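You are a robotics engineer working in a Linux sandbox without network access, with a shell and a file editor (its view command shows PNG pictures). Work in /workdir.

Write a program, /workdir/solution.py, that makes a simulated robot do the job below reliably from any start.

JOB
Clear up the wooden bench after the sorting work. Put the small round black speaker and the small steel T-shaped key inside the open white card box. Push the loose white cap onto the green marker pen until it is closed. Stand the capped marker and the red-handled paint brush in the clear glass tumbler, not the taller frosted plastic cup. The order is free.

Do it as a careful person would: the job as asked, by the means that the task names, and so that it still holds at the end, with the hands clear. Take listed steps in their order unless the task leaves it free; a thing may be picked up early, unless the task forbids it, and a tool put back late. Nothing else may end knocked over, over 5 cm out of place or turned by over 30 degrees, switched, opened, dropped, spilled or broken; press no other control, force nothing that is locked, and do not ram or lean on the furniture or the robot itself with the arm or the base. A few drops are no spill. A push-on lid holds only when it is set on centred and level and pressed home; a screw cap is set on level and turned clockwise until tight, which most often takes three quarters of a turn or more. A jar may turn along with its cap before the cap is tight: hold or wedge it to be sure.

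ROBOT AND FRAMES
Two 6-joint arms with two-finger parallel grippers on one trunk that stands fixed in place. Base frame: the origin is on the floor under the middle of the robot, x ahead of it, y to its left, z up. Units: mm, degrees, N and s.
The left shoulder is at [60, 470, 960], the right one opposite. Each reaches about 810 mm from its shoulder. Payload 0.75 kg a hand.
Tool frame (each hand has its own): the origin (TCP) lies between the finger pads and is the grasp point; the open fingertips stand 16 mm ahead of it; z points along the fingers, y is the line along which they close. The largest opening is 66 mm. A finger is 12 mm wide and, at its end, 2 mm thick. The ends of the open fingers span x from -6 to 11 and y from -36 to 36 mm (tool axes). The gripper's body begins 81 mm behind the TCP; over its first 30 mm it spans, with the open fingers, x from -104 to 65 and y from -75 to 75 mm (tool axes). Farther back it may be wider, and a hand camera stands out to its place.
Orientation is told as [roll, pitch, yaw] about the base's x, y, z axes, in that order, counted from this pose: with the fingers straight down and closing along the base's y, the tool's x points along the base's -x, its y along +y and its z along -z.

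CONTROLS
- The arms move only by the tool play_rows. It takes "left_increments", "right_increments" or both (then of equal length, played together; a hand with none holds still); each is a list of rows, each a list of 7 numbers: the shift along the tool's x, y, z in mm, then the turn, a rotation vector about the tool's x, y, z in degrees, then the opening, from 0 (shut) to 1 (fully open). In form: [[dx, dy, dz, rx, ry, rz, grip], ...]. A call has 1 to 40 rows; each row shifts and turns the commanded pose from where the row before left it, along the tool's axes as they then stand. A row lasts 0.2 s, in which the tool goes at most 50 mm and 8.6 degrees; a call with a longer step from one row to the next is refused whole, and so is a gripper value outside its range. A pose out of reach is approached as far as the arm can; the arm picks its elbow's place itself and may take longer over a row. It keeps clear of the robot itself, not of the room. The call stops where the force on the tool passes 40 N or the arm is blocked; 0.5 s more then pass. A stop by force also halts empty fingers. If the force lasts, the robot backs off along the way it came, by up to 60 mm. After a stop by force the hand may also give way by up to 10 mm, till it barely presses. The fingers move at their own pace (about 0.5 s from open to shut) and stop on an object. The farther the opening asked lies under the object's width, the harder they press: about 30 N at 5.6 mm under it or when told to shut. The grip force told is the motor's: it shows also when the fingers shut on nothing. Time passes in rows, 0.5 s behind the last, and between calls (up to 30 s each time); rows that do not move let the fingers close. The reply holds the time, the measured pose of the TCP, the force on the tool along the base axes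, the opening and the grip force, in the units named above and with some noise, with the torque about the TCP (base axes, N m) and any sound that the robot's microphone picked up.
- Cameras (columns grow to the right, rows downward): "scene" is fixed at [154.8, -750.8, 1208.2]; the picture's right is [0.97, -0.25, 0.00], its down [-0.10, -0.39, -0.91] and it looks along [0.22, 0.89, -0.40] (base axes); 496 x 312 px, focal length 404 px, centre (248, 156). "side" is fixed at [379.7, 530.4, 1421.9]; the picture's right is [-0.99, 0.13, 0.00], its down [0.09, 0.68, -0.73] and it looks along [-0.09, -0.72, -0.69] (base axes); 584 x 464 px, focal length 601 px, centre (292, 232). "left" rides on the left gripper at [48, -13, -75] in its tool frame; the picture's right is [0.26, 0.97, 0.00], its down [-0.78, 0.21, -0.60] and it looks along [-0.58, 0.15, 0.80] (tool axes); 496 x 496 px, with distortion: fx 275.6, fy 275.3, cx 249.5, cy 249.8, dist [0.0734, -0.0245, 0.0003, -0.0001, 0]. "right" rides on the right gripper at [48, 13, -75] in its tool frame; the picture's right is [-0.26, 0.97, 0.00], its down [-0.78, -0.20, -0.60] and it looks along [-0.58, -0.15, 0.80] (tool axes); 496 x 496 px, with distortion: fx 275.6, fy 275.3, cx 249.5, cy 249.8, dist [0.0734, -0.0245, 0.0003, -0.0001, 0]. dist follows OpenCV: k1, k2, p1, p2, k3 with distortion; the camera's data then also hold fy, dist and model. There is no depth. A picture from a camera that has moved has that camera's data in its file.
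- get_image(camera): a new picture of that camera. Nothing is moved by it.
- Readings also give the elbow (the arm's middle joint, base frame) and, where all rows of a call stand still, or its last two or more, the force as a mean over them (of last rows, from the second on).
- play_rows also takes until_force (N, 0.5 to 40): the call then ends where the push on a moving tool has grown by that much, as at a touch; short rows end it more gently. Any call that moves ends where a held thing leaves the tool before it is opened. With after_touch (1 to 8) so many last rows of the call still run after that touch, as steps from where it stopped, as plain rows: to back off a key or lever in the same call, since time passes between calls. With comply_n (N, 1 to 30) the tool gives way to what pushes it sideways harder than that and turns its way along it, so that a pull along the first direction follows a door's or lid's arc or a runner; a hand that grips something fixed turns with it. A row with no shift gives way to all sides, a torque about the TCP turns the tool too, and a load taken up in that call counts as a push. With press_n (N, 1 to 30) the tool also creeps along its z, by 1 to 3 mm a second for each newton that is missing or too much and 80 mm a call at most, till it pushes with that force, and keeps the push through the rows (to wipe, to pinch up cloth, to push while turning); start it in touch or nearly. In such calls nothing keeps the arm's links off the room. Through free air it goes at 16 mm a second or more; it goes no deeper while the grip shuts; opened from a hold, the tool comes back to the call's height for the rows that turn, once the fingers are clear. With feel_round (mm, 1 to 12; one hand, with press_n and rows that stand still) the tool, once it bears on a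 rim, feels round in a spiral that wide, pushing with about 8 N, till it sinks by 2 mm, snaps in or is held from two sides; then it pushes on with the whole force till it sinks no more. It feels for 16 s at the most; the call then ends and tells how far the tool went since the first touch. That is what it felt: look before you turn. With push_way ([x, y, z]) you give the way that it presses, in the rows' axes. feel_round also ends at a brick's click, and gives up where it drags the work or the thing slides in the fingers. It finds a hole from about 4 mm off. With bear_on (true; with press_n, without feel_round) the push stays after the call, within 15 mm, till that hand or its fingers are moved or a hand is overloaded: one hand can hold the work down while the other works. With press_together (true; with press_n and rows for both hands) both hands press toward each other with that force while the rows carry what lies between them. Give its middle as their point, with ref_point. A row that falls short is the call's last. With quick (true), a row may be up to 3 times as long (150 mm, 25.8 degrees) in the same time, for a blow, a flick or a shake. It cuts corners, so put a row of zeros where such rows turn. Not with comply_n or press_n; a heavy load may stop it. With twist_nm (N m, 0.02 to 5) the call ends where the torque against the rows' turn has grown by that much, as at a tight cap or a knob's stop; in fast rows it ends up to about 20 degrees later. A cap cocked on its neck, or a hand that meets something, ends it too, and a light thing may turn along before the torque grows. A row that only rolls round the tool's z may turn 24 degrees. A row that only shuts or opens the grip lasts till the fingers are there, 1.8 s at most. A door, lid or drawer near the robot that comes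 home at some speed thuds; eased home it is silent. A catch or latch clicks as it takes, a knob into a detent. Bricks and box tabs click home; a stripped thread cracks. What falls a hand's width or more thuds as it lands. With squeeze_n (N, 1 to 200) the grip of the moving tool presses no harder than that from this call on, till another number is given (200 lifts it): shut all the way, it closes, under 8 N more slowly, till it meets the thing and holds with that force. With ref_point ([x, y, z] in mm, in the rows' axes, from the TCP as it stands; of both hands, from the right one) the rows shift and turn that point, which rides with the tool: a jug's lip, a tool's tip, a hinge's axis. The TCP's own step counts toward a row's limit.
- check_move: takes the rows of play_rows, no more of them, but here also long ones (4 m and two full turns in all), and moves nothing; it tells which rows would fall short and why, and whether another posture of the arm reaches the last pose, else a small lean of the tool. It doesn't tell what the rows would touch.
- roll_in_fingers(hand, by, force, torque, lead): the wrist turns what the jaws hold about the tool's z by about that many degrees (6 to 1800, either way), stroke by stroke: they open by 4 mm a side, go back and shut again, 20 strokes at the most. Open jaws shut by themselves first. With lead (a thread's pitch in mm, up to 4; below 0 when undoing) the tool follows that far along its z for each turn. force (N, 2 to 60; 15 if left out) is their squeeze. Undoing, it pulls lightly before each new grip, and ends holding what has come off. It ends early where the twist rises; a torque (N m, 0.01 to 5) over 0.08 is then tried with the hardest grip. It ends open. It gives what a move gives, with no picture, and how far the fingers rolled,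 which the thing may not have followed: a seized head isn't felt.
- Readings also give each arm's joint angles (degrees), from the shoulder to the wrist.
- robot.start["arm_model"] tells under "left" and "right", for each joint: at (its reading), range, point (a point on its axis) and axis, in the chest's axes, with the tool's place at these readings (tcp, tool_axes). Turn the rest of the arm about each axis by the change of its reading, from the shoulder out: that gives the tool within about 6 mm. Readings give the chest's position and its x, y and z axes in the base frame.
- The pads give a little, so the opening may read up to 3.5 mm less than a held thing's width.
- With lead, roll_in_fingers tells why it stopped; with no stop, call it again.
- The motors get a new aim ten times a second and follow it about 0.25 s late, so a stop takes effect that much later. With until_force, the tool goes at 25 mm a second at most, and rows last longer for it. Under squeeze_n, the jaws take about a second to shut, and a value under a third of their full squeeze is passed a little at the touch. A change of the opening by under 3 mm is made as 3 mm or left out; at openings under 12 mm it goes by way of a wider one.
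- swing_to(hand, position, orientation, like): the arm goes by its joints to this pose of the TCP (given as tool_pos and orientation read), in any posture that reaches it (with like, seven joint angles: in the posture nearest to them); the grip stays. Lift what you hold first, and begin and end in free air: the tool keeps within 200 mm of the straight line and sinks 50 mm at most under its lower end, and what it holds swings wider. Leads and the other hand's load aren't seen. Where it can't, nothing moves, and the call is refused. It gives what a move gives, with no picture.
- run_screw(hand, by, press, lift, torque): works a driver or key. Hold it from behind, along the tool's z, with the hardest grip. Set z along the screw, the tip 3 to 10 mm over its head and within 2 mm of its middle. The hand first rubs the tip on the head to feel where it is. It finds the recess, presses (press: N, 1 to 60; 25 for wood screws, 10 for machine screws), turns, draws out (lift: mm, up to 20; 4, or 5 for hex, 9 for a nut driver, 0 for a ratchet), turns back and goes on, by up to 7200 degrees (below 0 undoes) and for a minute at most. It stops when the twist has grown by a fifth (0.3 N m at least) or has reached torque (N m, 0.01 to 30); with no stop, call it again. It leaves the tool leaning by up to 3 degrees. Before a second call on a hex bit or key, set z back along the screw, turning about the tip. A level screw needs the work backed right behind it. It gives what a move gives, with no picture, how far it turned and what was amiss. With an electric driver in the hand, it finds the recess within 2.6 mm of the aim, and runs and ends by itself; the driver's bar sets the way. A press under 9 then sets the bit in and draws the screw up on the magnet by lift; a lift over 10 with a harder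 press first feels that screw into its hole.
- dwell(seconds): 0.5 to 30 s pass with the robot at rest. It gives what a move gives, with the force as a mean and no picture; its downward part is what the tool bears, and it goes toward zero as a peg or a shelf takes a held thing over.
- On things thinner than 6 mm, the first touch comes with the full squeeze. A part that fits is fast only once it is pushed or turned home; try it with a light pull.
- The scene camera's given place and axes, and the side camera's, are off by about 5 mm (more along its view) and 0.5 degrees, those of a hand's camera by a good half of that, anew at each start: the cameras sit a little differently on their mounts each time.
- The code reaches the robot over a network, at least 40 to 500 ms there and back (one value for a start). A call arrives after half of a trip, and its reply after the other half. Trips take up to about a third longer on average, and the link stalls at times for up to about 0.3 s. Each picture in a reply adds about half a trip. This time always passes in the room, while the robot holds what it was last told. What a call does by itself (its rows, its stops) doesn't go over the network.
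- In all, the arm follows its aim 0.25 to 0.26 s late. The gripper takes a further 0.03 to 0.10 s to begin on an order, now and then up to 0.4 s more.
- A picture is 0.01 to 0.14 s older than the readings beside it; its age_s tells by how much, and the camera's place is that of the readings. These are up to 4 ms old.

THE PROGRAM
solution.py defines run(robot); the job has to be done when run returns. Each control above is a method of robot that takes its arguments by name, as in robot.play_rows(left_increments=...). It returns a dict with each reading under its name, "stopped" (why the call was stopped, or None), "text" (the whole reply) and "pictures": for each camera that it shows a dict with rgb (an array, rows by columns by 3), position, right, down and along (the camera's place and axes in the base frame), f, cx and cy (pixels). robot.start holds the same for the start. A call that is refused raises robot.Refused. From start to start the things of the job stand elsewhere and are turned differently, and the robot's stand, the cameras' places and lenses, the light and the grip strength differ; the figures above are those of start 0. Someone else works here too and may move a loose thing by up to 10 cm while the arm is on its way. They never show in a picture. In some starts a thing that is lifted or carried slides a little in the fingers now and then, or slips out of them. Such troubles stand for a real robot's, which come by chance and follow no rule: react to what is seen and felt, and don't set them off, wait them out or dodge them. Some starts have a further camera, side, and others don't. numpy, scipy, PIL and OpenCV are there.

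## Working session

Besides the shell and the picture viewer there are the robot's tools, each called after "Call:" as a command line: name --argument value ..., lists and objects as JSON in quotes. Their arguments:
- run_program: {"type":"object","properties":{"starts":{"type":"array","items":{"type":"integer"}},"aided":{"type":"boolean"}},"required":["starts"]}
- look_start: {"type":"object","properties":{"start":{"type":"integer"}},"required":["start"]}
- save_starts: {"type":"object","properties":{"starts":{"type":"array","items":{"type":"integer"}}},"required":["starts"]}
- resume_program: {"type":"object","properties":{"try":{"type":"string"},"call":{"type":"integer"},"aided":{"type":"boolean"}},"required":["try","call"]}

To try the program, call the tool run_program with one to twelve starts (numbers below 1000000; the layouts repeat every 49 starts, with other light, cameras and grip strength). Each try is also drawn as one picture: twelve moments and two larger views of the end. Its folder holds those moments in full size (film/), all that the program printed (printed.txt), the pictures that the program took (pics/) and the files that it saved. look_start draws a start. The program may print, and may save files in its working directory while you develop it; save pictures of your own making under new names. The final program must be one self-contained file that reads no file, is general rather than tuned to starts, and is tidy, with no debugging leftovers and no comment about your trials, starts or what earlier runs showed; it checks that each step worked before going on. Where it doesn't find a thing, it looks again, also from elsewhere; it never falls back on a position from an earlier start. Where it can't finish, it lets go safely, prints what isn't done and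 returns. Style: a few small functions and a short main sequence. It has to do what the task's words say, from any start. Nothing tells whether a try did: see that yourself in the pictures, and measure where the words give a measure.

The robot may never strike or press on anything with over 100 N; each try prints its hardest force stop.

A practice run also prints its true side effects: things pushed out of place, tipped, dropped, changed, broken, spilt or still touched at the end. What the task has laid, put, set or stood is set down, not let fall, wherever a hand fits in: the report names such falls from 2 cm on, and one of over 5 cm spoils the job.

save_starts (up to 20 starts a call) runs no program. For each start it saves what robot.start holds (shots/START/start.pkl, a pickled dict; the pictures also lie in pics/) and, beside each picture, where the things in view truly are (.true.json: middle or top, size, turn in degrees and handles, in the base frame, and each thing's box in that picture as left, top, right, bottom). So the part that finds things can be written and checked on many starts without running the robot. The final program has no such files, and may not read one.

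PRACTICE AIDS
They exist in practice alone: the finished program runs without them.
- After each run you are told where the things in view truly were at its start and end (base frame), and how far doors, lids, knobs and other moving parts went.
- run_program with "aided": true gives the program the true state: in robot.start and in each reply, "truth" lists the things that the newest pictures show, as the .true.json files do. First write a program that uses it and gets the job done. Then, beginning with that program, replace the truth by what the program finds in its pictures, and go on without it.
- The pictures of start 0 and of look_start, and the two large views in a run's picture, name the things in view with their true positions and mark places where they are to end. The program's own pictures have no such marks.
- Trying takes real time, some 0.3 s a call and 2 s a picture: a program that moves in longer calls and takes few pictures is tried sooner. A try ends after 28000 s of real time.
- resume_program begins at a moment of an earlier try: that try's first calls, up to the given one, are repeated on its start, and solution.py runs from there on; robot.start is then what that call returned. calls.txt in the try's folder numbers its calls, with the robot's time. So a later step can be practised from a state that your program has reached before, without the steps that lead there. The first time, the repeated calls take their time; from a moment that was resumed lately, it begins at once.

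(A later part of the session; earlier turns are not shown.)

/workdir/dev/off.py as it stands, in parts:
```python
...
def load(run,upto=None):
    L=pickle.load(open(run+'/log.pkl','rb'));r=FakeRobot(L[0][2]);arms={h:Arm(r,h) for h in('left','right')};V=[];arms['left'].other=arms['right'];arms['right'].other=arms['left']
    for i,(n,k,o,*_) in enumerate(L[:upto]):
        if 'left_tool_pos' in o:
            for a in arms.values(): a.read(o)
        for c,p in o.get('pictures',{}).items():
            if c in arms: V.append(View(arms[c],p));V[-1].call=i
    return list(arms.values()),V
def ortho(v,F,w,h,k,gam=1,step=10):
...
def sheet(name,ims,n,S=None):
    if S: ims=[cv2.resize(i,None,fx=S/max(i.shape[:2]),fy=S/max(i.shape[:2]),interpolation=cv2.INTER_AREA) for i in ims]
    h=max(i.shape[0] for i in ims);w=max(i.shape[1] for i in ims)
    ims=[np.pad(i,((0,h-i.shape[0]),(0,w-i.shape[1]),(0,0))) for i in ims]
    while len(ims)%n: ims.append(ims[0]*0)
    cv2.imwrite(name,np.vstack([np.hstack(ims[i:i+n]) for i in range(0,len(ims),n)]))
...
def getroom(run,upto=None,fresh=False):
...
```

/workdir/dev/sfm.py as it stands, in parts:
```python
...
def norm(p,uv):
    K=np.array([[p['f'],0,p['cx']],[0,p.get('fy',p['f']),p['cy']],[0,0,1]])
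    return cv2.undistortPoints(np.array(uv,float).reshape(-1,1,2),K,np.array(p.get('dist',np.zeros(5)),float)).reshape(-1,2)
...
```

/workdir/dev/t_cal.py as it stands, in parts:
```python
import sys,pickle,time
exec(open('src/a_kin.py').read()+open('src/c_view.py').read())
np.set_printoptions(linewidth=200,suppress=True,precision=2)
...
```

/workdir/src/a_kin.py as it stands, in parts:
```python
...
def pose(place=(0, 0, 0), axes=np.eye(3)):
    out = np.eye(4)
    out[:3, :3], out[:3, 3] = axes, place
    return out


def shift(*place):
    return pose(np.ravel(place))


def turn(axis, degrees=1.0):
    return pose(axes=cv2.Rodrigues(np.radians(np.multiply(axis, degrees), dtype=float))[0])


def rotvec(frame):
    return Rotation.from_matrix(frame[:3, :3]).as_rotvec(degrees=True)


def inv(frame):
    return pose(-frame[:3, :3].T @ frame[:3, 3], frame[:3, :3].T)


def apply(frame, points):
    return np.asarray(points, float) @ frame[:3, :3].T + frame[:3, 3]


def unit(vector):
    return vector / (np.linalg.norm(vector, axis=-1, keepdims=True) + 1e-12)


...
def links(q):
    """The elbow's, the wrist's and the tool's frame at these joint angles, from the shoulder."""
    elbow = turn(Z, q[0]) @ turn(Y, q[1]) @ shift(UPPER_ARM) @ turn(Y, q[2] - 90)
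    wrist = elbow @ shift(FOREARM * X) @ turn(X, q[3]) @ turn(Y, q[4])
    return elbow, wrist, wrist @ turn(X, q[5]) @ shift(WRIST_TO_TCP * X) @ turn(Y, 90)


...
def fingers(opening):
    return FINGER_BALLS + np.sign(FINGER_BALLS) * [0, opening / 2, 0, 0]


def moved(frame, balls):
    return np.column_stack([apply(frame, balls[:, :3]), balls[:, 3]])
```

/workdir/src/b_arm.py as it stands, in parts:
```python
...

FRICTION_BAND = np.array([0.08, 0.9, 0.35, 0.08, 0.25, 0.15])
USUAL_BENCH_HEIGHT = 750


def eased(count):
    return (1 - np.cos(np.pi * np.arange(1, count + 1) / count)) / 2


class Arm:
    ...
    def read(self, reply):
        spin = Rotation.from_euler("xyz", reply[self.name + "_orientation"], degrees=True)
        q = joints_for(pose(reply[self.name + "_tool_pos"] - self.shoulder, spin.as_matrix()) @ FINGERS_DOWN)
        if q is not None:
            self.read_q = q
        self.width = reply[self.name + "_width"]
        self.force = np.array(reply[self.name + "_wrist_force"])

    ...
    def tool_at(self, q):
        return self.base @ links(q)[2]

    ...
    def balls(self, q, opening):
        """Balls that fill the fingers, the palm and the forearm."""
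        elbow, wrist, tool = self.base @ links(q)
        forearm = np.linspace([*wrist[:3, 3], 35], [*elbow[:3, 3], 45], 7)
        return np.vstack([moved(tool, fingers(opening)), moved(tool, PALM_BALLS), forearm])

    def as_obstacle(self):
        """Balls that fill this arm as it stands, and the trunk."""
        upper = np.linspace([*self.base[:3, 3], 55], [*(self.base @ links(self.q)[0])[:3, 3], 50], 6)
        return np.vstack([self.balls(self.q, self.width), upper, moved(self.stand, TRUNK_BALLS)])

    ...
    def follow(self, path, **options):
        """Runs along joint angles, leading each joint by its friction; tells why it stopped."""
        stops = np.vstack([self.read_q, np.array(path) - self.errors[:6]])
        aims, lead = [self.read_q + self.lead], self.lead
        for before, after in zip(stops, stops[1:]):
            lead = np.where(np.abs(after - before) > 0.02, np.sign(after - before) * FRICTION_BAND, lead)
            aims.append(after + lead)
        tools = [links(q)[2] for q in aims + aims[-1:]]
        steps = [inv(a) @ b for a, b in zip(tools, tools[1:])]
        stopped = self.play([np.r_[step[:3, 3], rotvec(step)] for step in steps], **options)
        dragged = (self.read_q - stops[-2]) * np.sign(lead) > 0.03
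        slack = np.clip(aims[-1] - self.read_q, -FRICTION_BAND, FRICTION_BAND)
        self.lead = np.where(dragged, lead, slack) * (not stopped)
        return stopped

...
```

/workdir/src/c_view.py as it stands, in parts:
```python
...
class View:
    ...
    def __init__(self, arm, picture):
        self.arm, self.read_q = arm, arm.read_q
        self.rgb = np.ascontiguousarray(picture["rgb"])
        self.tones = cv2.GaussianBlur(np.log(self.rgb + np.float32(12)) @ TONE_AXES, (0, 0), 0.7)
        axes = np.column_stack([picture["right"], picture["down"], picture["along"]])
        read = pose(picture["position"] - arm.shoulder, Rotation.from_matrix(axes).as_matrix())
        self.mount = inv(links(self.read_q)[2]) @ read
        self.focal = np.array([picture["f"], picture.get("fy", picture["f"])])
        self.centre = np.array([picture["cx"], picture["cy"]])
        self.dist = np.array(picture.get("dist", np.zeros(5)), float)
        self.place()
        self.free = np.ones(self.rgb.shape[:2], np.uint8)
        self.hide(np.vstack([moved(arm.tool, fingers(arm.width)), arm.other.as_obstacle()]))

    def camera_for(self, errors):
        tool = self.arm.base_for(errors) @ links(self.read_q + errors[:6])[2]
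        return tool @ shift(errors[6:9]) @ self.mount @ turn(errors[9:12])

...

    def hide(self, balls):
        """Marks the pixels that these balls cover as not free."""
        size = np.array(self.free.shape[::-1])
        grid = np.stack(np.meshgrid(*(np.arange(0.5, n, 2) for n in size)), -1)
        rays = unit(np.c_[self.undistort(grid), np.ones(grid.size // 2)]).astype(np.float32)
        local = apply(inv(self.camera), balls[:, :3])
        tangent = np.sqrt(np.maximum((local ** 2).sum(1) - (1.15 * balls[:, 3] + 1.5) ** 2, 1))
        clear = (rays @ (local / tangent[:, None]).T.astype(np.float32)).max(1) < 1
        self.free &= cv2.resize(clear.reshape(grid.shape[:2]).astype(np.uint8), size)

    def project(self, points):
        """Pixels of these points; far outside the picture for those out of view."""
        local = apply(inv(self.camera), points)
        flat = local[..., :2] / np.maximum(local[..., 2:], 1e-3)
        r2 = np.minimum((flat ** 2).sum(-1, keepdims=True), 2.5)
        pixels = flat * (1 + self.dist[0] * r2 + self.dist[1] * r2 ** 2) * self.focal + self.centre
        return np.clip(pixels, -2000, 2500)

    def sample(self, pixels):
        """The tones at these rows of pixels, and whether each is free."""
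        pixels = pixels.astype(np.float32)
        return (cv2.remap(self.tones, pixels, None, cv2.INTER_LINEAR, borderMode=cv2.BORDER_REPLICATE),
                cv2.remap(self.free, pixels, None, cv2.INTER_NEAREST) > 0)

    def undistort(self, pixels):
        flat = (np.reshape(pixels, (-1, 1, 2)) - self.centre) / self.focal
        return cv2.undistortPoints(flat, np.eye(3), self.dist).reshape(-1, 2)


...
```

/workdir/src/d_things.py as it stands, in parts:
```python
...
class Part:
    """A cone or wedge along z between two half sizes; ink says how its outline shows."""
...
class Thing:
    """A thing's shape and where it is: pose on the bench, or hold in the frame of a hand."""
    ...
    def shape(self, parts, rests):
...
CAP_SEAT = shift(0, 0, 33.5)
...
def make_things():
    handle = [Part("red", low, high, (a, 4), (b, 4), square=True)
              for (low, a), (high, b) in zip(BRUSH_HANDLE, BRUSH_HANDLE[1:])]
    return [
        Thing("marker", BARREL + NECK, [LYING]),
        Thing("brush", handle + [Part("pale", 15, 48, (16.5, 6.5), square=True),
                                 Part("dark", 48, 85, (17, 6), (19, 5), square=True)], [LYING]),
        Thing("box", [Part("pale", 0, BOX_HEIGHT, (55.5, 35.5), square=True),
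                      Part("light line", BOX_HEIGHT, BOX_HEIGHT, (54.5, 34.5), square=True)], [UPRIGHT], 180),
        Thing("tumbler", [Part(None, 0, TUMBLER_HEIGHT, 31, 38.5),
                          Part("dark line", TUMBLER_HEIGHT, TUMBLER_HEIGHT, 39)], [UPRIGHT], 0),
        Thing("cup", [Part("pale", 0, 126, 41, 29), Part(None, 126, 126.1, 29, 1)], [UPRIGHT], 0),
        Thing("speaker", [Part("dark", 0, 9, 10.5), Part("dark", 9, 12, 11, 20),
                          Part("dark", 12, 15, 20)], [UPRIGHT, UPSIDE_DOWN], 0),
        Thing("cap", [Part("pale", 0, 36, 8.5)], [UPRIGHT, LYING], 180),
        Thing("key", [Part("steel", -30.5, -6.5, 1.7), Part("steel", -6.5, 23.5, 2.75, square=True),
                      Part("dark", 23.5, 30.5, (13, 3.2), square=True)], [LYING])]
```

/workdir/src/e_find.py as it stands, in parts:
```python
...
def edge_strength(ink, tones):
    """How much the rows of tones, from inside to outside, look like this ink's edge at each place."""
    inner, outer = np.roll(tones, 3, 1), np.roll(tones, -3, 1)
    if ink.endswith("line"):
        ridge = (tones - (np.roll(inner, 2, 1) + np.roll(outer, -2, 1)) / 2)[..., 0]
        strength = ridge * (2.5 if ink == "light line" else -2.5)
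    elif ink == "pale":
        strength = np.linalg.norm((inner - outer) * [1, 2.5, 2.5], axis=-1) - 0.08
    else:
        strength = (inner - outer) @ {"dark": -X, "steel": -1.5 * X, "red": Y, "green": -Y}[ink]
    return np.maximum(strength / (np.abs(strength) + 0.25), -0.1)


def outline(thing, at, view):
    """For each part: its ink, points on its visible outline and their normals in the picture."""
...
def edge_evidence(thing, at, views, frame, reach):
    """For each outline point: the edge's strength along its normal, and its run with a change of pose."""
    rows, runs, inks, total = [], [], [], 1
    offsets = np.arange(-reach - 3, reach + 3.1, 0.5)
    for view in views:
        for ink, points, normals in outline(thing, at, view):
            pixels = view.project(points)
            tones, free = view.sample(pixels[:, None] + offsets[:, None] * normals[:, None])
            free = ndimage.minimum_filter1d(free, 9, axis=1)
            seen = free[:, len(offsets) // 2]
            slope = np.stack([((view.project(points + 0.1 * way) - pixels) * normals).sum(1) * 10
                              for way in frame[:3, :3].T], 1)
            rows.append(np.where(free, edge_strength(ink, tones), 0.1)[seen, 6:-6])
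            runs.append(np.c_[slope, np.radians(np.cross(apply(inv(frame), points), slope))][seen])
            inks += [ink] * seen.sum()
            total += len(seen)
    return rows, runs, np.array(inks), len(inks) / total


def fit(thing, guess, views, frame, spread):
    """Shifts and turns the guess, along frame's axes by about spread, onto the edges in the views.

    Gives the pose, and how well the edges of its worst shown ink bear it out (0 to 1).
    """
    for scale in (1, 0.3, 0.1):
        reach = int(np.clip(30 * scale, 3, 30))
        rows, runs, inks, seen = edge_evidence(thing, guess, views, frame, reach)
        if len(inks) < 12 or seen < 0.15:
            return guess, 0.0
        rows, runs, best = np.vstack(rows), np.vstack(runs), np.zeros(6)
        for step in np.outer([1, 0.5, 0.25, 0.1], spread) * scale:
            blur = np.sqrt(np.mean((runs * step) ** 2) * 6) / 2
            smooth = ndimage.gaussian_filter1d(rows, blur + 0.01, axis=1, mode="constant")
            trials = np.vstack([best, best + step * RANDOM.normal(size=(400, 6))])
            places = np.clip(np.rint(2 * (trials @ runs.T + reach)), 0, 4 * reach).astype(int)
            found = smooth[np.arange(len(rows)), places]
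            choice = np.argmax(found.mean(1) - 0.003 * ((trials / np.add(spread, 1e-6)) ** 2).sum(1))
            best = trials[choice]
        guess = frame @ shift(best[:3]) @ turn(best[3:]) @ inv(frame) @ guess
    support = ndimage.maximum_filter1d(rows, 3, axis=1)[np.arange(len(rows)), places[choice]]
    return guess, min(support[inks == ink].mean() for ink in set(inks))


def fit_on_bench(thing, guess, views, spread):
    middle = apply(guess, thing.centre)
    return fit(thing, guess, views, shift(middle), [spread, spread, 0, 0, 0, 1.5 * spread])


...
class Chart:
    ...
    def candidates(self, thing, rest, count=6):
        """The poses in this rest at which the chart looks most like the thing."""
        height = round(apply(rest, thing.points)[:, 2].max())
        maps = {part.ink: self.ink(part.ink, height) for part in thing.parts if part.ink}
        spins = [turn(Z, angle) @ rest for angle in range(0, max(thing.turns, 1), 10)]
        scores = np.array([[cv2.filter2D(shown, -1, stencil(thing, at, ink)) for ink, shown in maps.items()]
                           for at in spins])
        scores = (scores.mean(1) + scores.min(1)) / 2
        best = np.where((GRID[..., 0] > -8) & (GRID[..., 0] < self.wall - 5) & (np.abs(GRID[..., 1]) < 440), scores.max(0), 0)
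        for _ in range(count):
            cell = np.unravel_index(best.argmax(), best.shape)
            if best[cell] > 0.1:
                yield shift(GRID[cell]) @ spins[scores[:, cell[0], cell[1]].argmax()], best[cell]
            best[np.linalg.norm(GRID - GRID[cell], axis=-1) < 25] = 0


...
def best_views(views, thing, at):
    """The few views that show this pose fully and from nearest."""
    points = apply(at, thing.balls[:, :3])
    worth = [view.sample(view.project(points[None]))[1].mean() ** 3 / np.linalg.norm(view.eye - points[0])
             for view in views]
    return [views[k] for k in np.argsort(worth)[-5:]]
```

```bash
cd /workdir; python - <<'E'
import pickle
L=pickle.load(open('runs/009_start2/log.pkl','rb'));print([o['taken'] for n,k,o in L if 'taken' in o][:2])
s=open('src/c_view.py').read()
a=s.index('        self.free = np.ones');b=s.index('    def camera_for')
s=s[:a]+'''        balls = np.vstack([moved(arm.tool, fingers(arm.width + 1)), arm.other.as_obstacle()])
        self.balls = moved(inv(self.camera), balls)
        self.free = self.free_pixels()

'''+s[b:]
a=s.index('    def hide(');b=s.index('    def project')
s=s[:a]+'''    def free_pixels(self):
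        """A mask of the pixels that show nothing of the robot."""
        size = self.rgb.shape[1::-1]
        grid = np.stack(np.meshgrid(*(np.arange(0.5, n, 2) for n in size)), -1)
        rays = unit(np.c_[self.undistort(grid), np.ones(grid.size // 2)])
        centres, radii = self.balls[:, :3], 1.15 * self.balls[:, 3:] + 1.5
        cones = centres / np.sqrt(np.maximum((centres ** 2).sum(1, keepdims=True) - radii ** 2, 1))
        clear = (np.float32(rays) @ np.float32(cones.T)).max(1) < 1
        return cv2.resize(clear.reshape(grid.shape[:2]).astype(np.uint8), size)

    def shows(self, points):
        """Whether each point is in the picture with nothing of the robot in front of it."""
        local = apply(inv(self.camera), points)
        centres, radii = self.balls[:, :3], self.balls[:, 3]
        along = unit(local) @ centres.T
        last = np.clip(along, 0, np.linalg.norm(local, axis=1, keepdims=True) - 3)
        hidden = ((centres ** 2).sum(1) - 2 * last * along + last ** 2 < radii ** 2).any(1)
        pixels = self.project(points)
        return ~hidden & ((pixels > 3) & (pixels < np.subtract(self.rgb.shape[1::-1], 4))).all(1)

'''+s[b:]
open('src/c_view.py','w').write(s)
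s=open('src/e_find.py').read()
s=s.replace('''            tones, free = view.sample(pixels[:, None] + offsets[:, None] * normals[:, None])
            free = ndimage.minimum_filter1d(free, 9, axis=1)
            seen = free[:, len(offsets) // 2]
''','''            tones = view.sample(pixels[:, None] + offsets[:, None] * normals[:, None])[0]
            seen = view.shows(points)
''').replace("np.where(free, edge_strength(ink, tones), 0.1)[seen, 6:-6]","edge_strength(ink, tones)[seen, 6:-6]")
s=s.replace('{"dark": -X, "steel"','{"dark": -X, "hole": -X, "steel"')
s=s.replace("for part in thing.parts if part.ink}","for part in thing.parts if part.ink not in (None, \"hole\")}")
s=s.replace("for ink in set(inks))","for ink in set(inks) if np.mean(inks == ink) > 0.12)")
s=s.replace("view.sample(view.project(points[None]))[1].mean() ** 3","view.shows(points).mean() ** 3")
open('src/e_find.py','w').write(s)
s=open('src/d_things.py').read()
s=s.replace('Thing("cap", [Part("pale", 0, 36, 8.5)]','Thing("cap", [Part("pale", 0, 36, 8.5), Part("hole", 0, 0, 5.5)]')
open('src/d_things.py','w').write(s)
s=open('src/b_arm.py').read()
s=s.replace('''FRICTION_BAND = np.array([0.08, 0.9, 0.35, 0.08, 0.25, 0.15])
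''','').replace('''def eased''','''def friction_band(q):
    """How many degrees each joint trails its aim; the shoulder's friction grows with its load."""
    reach = np.linalg.norm(links(q)[1][:2, 3])
    return np.array([0.06, max(0.4, 0.9 + 0.0032 * (reach - 450)), 0.35, 0.06, 0.2, 0.15])


def eased''',1)
s=s.replace('np.sign(after - before) * FRICTION_BAND','np.sign(after - before) * band').replace('-FRICTION_BAND, FRICTION_BAND','-band, band')
s=s.replace('aims, lead = [self.read_q + self.lead], self.lead','aims, lead, band = [self.read_q + self.lead], self.lead, friction_band(path[-1])')
open('src/b_arm.py','w').write(s)
E
cat >> dev/off.py <<'E'
def draw(v,items,box=None,k=2.5,gam=.7):
    im=cv2.resize((255*(v.rgb[:,:,::-1]/255)**gam).astype('u1'),None,fx=k,fy=k,interpolation=cv2.INTER_CUBIC);P=[]
    for th,at,c in items:
        for ink,p,n in outline(th,at,v):
            px=v.project(p);P.append(px)
            for x,s in zip(px,v.shows(p)): cv2.circle(im,tuple(np.rint((x+.5)*k-.5).astype(int)),1,c if s else (255,0,0),-1)
    P=np.clip(np.vstack(P),0,495);c=(P.min(0)+P.max(0))/2;h=box or max(np.ptp(P,axis=0).max()/2+15,40)
    c=np.clip(c,h,496-h) if h<248 else np.array([248,248]);a=(np.maximum(c-h,0)*k).astype(int);b=((c+h)*k).astype(int)
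    return im[a[1]:b[1],a[0]:b[0]]
E
cat > /tmp/t.py <<'E'
exec(open('dev/off.py').read())
run='runs/009_start2';room=getroom(run);V=room.survey;P=pickle.load(open(run+'/things.pkl','rb'));T={t.name:t for t in room.things}
cap,mk=T['cap'],T['marker'];cap.hold=P['cap'][1];mk.hold=P['marker'][1]
tool=lambda v:v.arm.tool_at(v.read_q+v.arm.errors[:6])
ims=[]
for vs in ([v for v in V if v.call in(99,100)],V[-2:]):
    print([v.arm.name for v in vs]);R=[]
    for th,v in ((cap,vs[0]),(mk,vs[1])):
        for rep in range(3):
            at,q=fit(th,tool(v)@th.hold,vs,tool(v),[2,1,2,1,3,1]);d=inv(tool(v))@at@inv(th.hold);print(th.name,round(q,2),d[:3,3],rotvec(d))
        R.append((th,at,(0,0,255)))
    print('rel',(inv(R[1][1]@CAP_SEAT)@R[0][1])[:3,3],(inv(tool(vs[1])@mk.hold@CAP_SEAT)@tool(vs[0])@cap.hold)[:3,3])
    ims+=[draw(v,R,k=3.5) for v in vs]
sheet('v/a.png',ims,2,750)
E
python /tmp/t.py
```

```text
['', '']
['left', 'right']
cap 0.62 [ 0.03  0.21 -0.25] [-0.5  -0.75 -0.78]
cap 0.62 [ 0.03  0.17 -0.2 ] [-0.6  -0.83 -0.22]
cap 0.62 [ 0.13  0.25 -0.32] [-0.54 -1.08 -0.32]
marker 0.42 [-1.81 -0.92  1.98] [-0.68 -2.48 -0.69]
marker 0.41 [-1.86 -0.93  2.07] [ 0.01 -2.19 -0.49]
marker 0.45 [-1.05 -0.84  1.68] [ 0.02 -1.03 -0.26]
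rel [ 1.25  1.55 39.8 ] [ 1.18  1.9  40.68]
['left', 'right']
cap 0.54 [-0.19 -0.09 -0.33] [-1.03  0.41  0.8 ]
cap 0.55 [-0.15 -0.03 -0.28] [-0.96  0.45  0.1 ]
cap 0.54 [-0.42 -0.    0.24] [0.01 0.89 0.85]
marker 0.44 [ 0.6  -1.24  0.9 ] [ 0.99 -6.38  0.25]
marker 0.43 [ 0.48 -1.31  0.91] [ 0.21 -6.6   0.09]
marker 0.44 [ 0.49 -1.44  0.9 ] [-0.74 -6.54 -0.07]
rel [-2.53  3.09 13.09] [-3.86  8.95 13.14]
```

View /workdir/v/a.png

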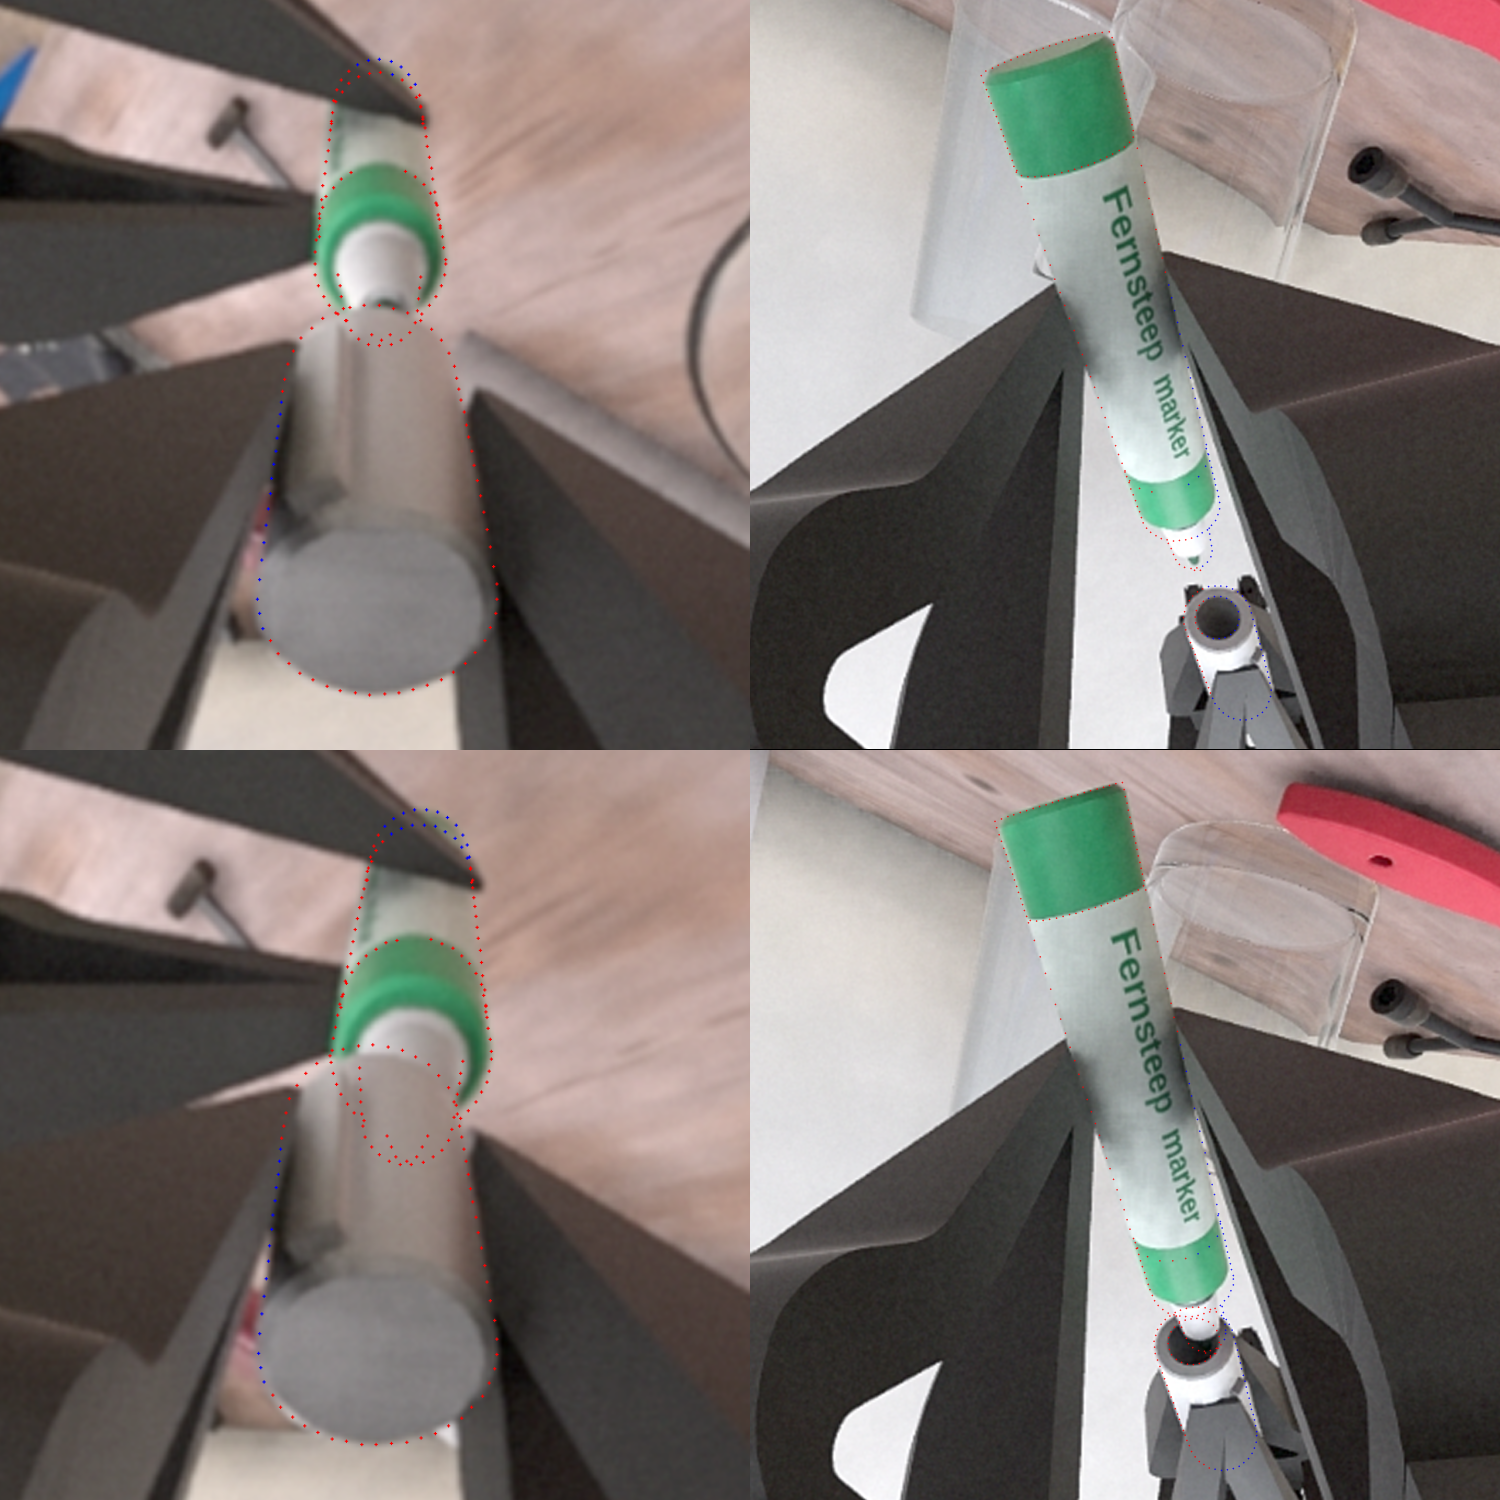

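```bash
cd /workdir; cat > /tmp/t.py <<'E'
exec(open('dev/off.py').read())
run='runs/009_start2';room=getroom(run);V=room.survey;T={t.name:t for t in room.things};mk=T['marker']
at=shift(10.65,-17.4,0)@turn(Z,180)@mk.rests[0];at=at@shift(mk.centre)
vs=[v for v in V if v.arm.name=='right' and 80<v.call<95]
at,q=fit_on_bench(mk,at,vs[:1],4);print(q,[v.call for v in vs],at)
F=pose(at[:3,3],np.column_stack([at[:3,2],np.cross(Z,at[:3,2]),Z]))
near=sorted(V[:28],key=lambda v:np.linalg.norm(v.eye-at[:3,3]))
arms,W=load('runs/006_start1');er=pickle.load(open('runs/005_start1/errors.pkl','rb'));print(er)
ims=[]
for v in vs:
    print(apply(inv(F),v.eye))
    for dz in(0,8.5): ims.append(ortho(v,F@shift(0,0,dz),(-60,60),(-14,14),12,step=5))
sheet('v/a.png',ims,1)
E
python /tmp/t.py
```

```text
0.6443069990108934 [84, 93] [[ -1.     0.    -0.01   9.42]
 [ -0.01  -0.     1.   -21.19]
 [  0.     1.     0.     8.5 ]
 [  0.     0.     0.     1.  ]]
[array([ 1.17,  0.07,  0.53, -0.21,  3.71,  2.05,  0.24,  0.33, -1.42,  0.09, -0.02, -0.01]), array([ 0.16,  0.23, -0.13,  2.66, -0.65, -1.94, -4.33, -0.46,  5.32,  0.09, -0.12, -0.08])]
[-66.15   8.69 150.59]
[-62.01   8.8   80.35]
```

View /workdir/v/a.png

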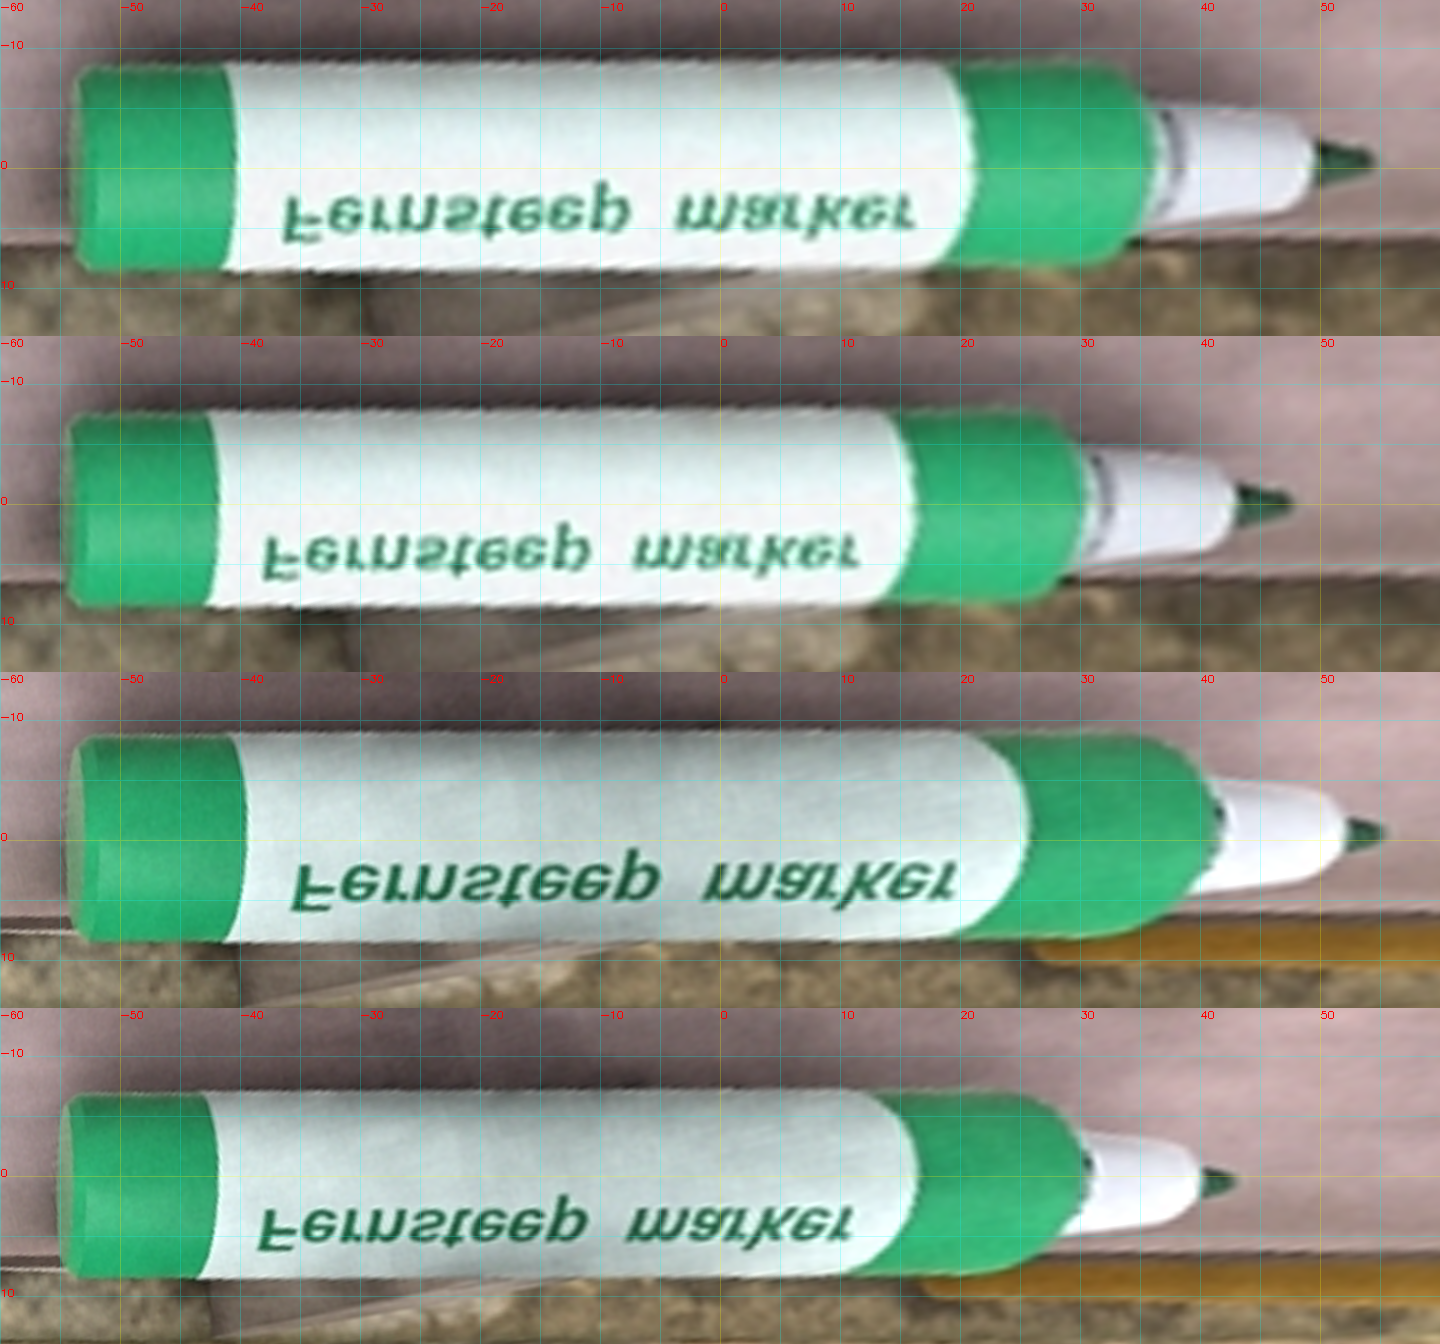

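```bash
cd /workdir; ls; ls dev runs; cat mk.sh; wc -l src/*.py; cat src/a_kin.py src/b_arm.py
```

```text
dev
grid.py
mk.sh
mont.py
old
pics
runs
shots
solution.py
src
start0
tab.py
v
dev:
an1.py
an2.py
an3.py
an4.py
ba.py
err1.py
exp2.py
exp3.py
exp4.py
exp5.py
exp6.py
explib.py
fit.py
fit2.py
kin.py
logger.py
meas.py
meas2.py
meas3.py
meas4.py
off.py
res.py
sfm.py
t_cal.py
t_find.py
tab.py

runs:
004_start1
005_start1
005_start3
005_start7
006_start1
007_start12
007_start18
007_start2
007_start24
007_start44
008_start2
009_start2
010_start2
#!/bin/sh
cat src/*.py "$@" dev/logger.py > solution.py
  120 src/a_kin.py
  124 src/b_arm.py
  180 src/c_view.py
   74 src/d_things.py
  183 src/e_find.py
  161 src/f_room.py
  136 src/g_pick.py
  978 total
import itertools

import cv2
import numpy as np
from scipy import ndimage, optimize, sparse
from scipy.spatial import cKDTree
from scipy.spatial.distance import cdist
from scipy.spatial.transform import Rotation

X, Y, Z = np.eye(3)
RANDOM = np.random.default_rng(0)


class Trouble(Exception):
    """A step did not work out."""


# ---------------------------------------------------------------- poses (4 x 4, mm, degrees)

def pose(place=(0, 0, 0), axes=np.eye(3)):
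    out = np.eye(4)
    out[:3, :3], out[:3, 3] = axes, place
    return out


def shift(*place):
    return pose(np.ravel(place))


def turn(axis, degrees=1.0):
    return pose(axes=cv2.Rodrigues(np.radians(np.multiply(axis, degrees), dtype=float))[0])


def rotvec(frame):
    return Rotation.from_matrix(frame[:3, :3]).as_rotvec(degrees=True)


def inv(frame):
    return pose(-frame[:3, :3].T @ frame[:3, 3], frame[:3, :3].T)


def apply(frame, points):
    return np.asarray(points, float) @ frame[:3, :3].T + frame[:3, 3]


def unit(vector):
    return vector / (np.linalg.norm(vector, axis=-1, keepdims=True) + 1e-12)


def gap(a, b):
    """Distance and angle between two poses."""
    cosine = np.clip((np.sum(a[:3, :3] * b[:3, :3]) - 1) / 2, -1, 1)
    return np.linalg.norm(a[:3, 3] - b[:3, 3]), np.degrees(np.arccos(cosine))


def lean(degrees):
    """A turn by so many degrees about a level axis drawn at random."""
    return turn(turn(Z, RANDOM.uniform(0, 360))[:3, 0], degrees)


# ---------------------------------------------------------------- arm kinematics and shape

UPPER_ARM, FOREARM, WRIST_TO_TCP = np.array([59.55, 0, 300]), 300.0, 199.7
JOINT_LOW = np.array([-120, -98, 30, -150, 15, -165])
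JOINT_HIGH = np.array([120, 66, 165, 150, 118, 165])
FINGERS_DOWN = turn(Y, 180)
FULL_OPENING = 66.0
CAMERA_PLACE = np.array([48, 0, -75])


def links(q):
    """The elbow's, the wrist's and the tool's frame at these joint angles, from the shoulder."""
    elbow = turn(Z, q[0]) @ turn(Y, q[1]) @ shift(UPPER_ARM) @ turn(Y, q[2] - 90)
    wrist = elbow @ shift(FOREARM * X) @ turn(X, q[3]) @ turn(Y, q[4])
    return elbow, wrist, wrist @ turn(X, q[5]) @ shift(WRIST_TO_TCP * X) @ turn(Y, 90)


def joints_for(tool):
    """The elbow-up joint angles that give this tool pose, or None out of reach."""
    wrist = tool[:3, 3] - WRIST_TO_TCP * tool[:3, 2]
    span, upper = np.linalg.norm(wrist), np.linalg.norm(UPPER_ARM)
    if not 50 < span < upper + FOREARM:
        return None
    crank = np.arctan2(UPPER_ARM[0], UPPER_ARM[2])
    lift = np.arccos((upper ** 2 + span ** 2 - FOREARM ** 2) / (2 * upper * span))
    bend = np.arccos((span ** 2 - upper ** 2 - FOREARM ** 2) / (2 * upper * FOREARM))
    q = np.degrees([np.arctan2(wrist[1], wrist[0]),
                    np.arccos(wrist[2] / span) - lift - crank, bend + crank])
    m = (turn(Z, q[0]) @ turn(Y, q[1] + q[2] - 90)).T @ tool @ turn(Y, -90)
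    return np.r_[q, np.degrees([np.arctan2(m[1, 0], -m[2, 0]), np.arccos(np.clip(m[0, 0], -1, 1)),
                                np.arctan2(m[0, 1], m[0, 2])])]


def finger_balls():
    """Balls (x, y, z, radius) that fill the two shut fingers."""
    balls = []
    for z in (14.8, 12, 8, 3, -3, -10, -19, -30, -42, -55, -67):
        radius = np.interp(z, [-55, -40, -20, 0, 16], [14.5, 13, 8.5, 4, 1])
        half = np.interp(z, [-60, -50, 0, 16], [18, 28, 10, 5]) - radius
        balls += [[x * half, y * radius, z, radius] for x in (-1, 0, 1) for y in (-1, 1)]
    return np.array(balls)


FINGER_BALLS = finger_balls()
PALM_BALLS = np.array([[x, y, -90, 18] for x in (-14, 6) for y in np.linspace(-60, 60, 7)]
                      + [[48, y, -88, 20] for y in (-18, 0, 18)]
                      + [[-80, y, z, 30] for y in (-10, 10) for z in (-108, -130)]
                      + [[0, 0, z, 42] for z in (-125, -160, -200)])
TRUNK_BALLS = np.array([[150, y, 805, 45] for y in range(-600, 601, 40)]
                       + [[60, y, z, 80] for y in (-470, 470) for z in (870, 950)])


def fingers(opening):
    return FINGER_BALLS + np.sign(FINGER_BALLS) * [0, opening / 2, 0, 0]


def moved(frame, balls):
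    return np.column_stack([apply(frame, balls[:, :3]), balls[:, 3]])


# ---------------------------------------------------------------- moving an arm

USUAL_BENCH_HEIGHT = 750


def friction_band(q):
    """How many degrees each joint trails its aim; the shoulder's friction grows with its load."""
    reach = np.linalg.norm(links(q)[1][:2, 3])
    return np.array([0.06, max(0.4, 0.9 + 0.0032 * (reach - 450)), 0.35, 0.06, 0.2, 0.15])


def eased(count):
    return (1 - np.cos(np.pi * np.arange(1, count + 1) / count)) / 2


class Arm:
    """One arm. Its poses are in the bench's frame and have the calibrated errors added.

    errors: the six joints' zeros, the camera's shift and turn, the shoulder's shift and tilt.
    """

    def __init__(self, robot, name):
        self.robot, self.name = robot, name
        self.shoulder = np.add(robot.start["chest position"], robot.start["arm_model"][name]["point"][1])
        self.stand = shift(0, 0, -USUAL_BENCH_HEIGHT)
        self.set_errors(np.zeros(17))
        self.lead = np.zeros(6)
        self.opening = FULL_OPENING
        self.load = self.other = None
        self.read(robot.start)

    def base_for(self, errors):
        return self.stand @ shift(self.shoulder + errors[12:15]) @ turn([*errors[15:], 0])

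    def set_errors(self, errors):
        self.errors, self.base = errors, self.base_for(errors)

    def read(self, reply):
        spin = Rotation.from_euler("xyz", reply[self.name + "_orientation"], degrees=True)
        q = joints_for(pose(reply[self.name + "_tool_pos"] - self.shoulder, spin.as_matrix()) @ FINGERS_DOWN)
        if q is not None:
            self.read_q = q
        self.width = reply[self.name + "_width"]
        self.force = np.array(reply[self.name + "_wrist_force"])

    @property
    def q(self):
        return self.read_q + self.errors[:6]

    @property
    def tool(self):
        return self.tool_at(self.q)

    def tool_at(self, q):
        return self.base @ links(q)[2]

    def solve(self, tool):
        q = joints_for(inv(self.base) @ tool)
        return q if q is not None and (q > JOINT_LOW).all() and (q < JOINT_HIGH).all() else None

    def balls(self, q, opening):
        """Balls that fill the fingers, the palm and the forearm."""
        elbow, wrist, tool = self.base @ links(q)
        forearm = np.linspace([*wrist[:3, 3], 35], [*elbow[:3, 3], 45], 7)
        return np.vstack([moved(tool, fingers(opening)), moved(tool, PALM_BALLS), forearm])

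    def as_obstacle(self):
        """Balls that fill this arm as it stands, and the trunk."""
        upper = np.linspace([*self.base[:3, 3], 55], [*(self.base @ links(self.q)[0])[:3, 3], 50], 6)
        return np.vstack([self.balls(self.q, self.width), upper, moved(self.stand, TRUNK_BALLS)])

    def line(self, start, goal, speed):
        """Joint angles along a straight move at about speed mm a row, or None out of reach."""
        length, angle = gap(start, goal)
        spin = rotvec(inv(start) @ goal)
        path = [joints_for(inv(self.base) @ shift(s * (goal - start)[:3, 3]) @ start @ turn(spin, s))
                for s in eased(int(1.6 * max(length / speed, angle / 5)) + 1)]
        return None if any(q is None for q in path) else path

    def arc(self, start, goal):
        """Joint angles along a move by the joints."""
        tools = [links(q)[2] for q in np.linspace(start, goal, 5)]
        length, angle = 4 * np.max([gap(a, b) for a, b in zip(tools, tools[1:])], axis=0)
        return [start + s * (goal - start) for s in eased(int(1.6 * max(length / 32, angle / 6.5)) + 1)]

    def play(self, rows, **options):
        for first in range(0, len(rows), 40):
            chunk = [[*map(float, row), self.opening / FULL_OPENING] for row in rows[first:first + 40]]
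            reply = self.robot.play_rows(**{self.name + "_increments": chunk}, **options)
            self.read(reply)
            self.other.read(reply)
            if reply["stopped"]:
                break
        return reply["stopped"]

    def follow(self, path, **options):
        """Runs along joint angles, leading each joint by its friction; tells why it stopped."""
        stops = np.vstack([self.read_q, np.array(path) - self.errors[:6]])
        aims, lead, band = [self.read_q + self.lead], self.lead, friction_band(path[-1])
        for before, after in zip(stops, stops[1:]):
            lead = np.where(np.abs(after - before) > 0.02, np.sign(after - before) * band, lead)
            aims.append(after + lead)
        tools = [links(q)[2] for q in aims + aims[-1:]]
        steps = [inv(a) @ b for a, b in zip(tools, tools[1:])]
        stopped = self.play([np.r_[step[:3, 3], rotvec(step)] for step in steps], **options)
        dragged = (self.read_q - stops[-2]) * np.sign(lead) > 0.03
        slack = np.clip(aims[-1] - self.read_q, -band, band)
        self.lead = np.where(dragged, lead, slack) * (not stopped)
        return stopped

    def settle(self, goal, tolerance=0.7):
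        """Takes up what a move has left over."""
        for _ in range(6):
            off, angle = gap(self.tool, goal)
            q = joints_for(inv(self.base) @ goal)
            if q is None or (off < tolerance and angle < tolerance):
                break
            self.follow([q])

    def grip(self, opening, **options):
        self.opening = float(np.clip(opening, 0, FULL_OPENING))
        self.play([np.zeros(6)] * 3, **options)
```

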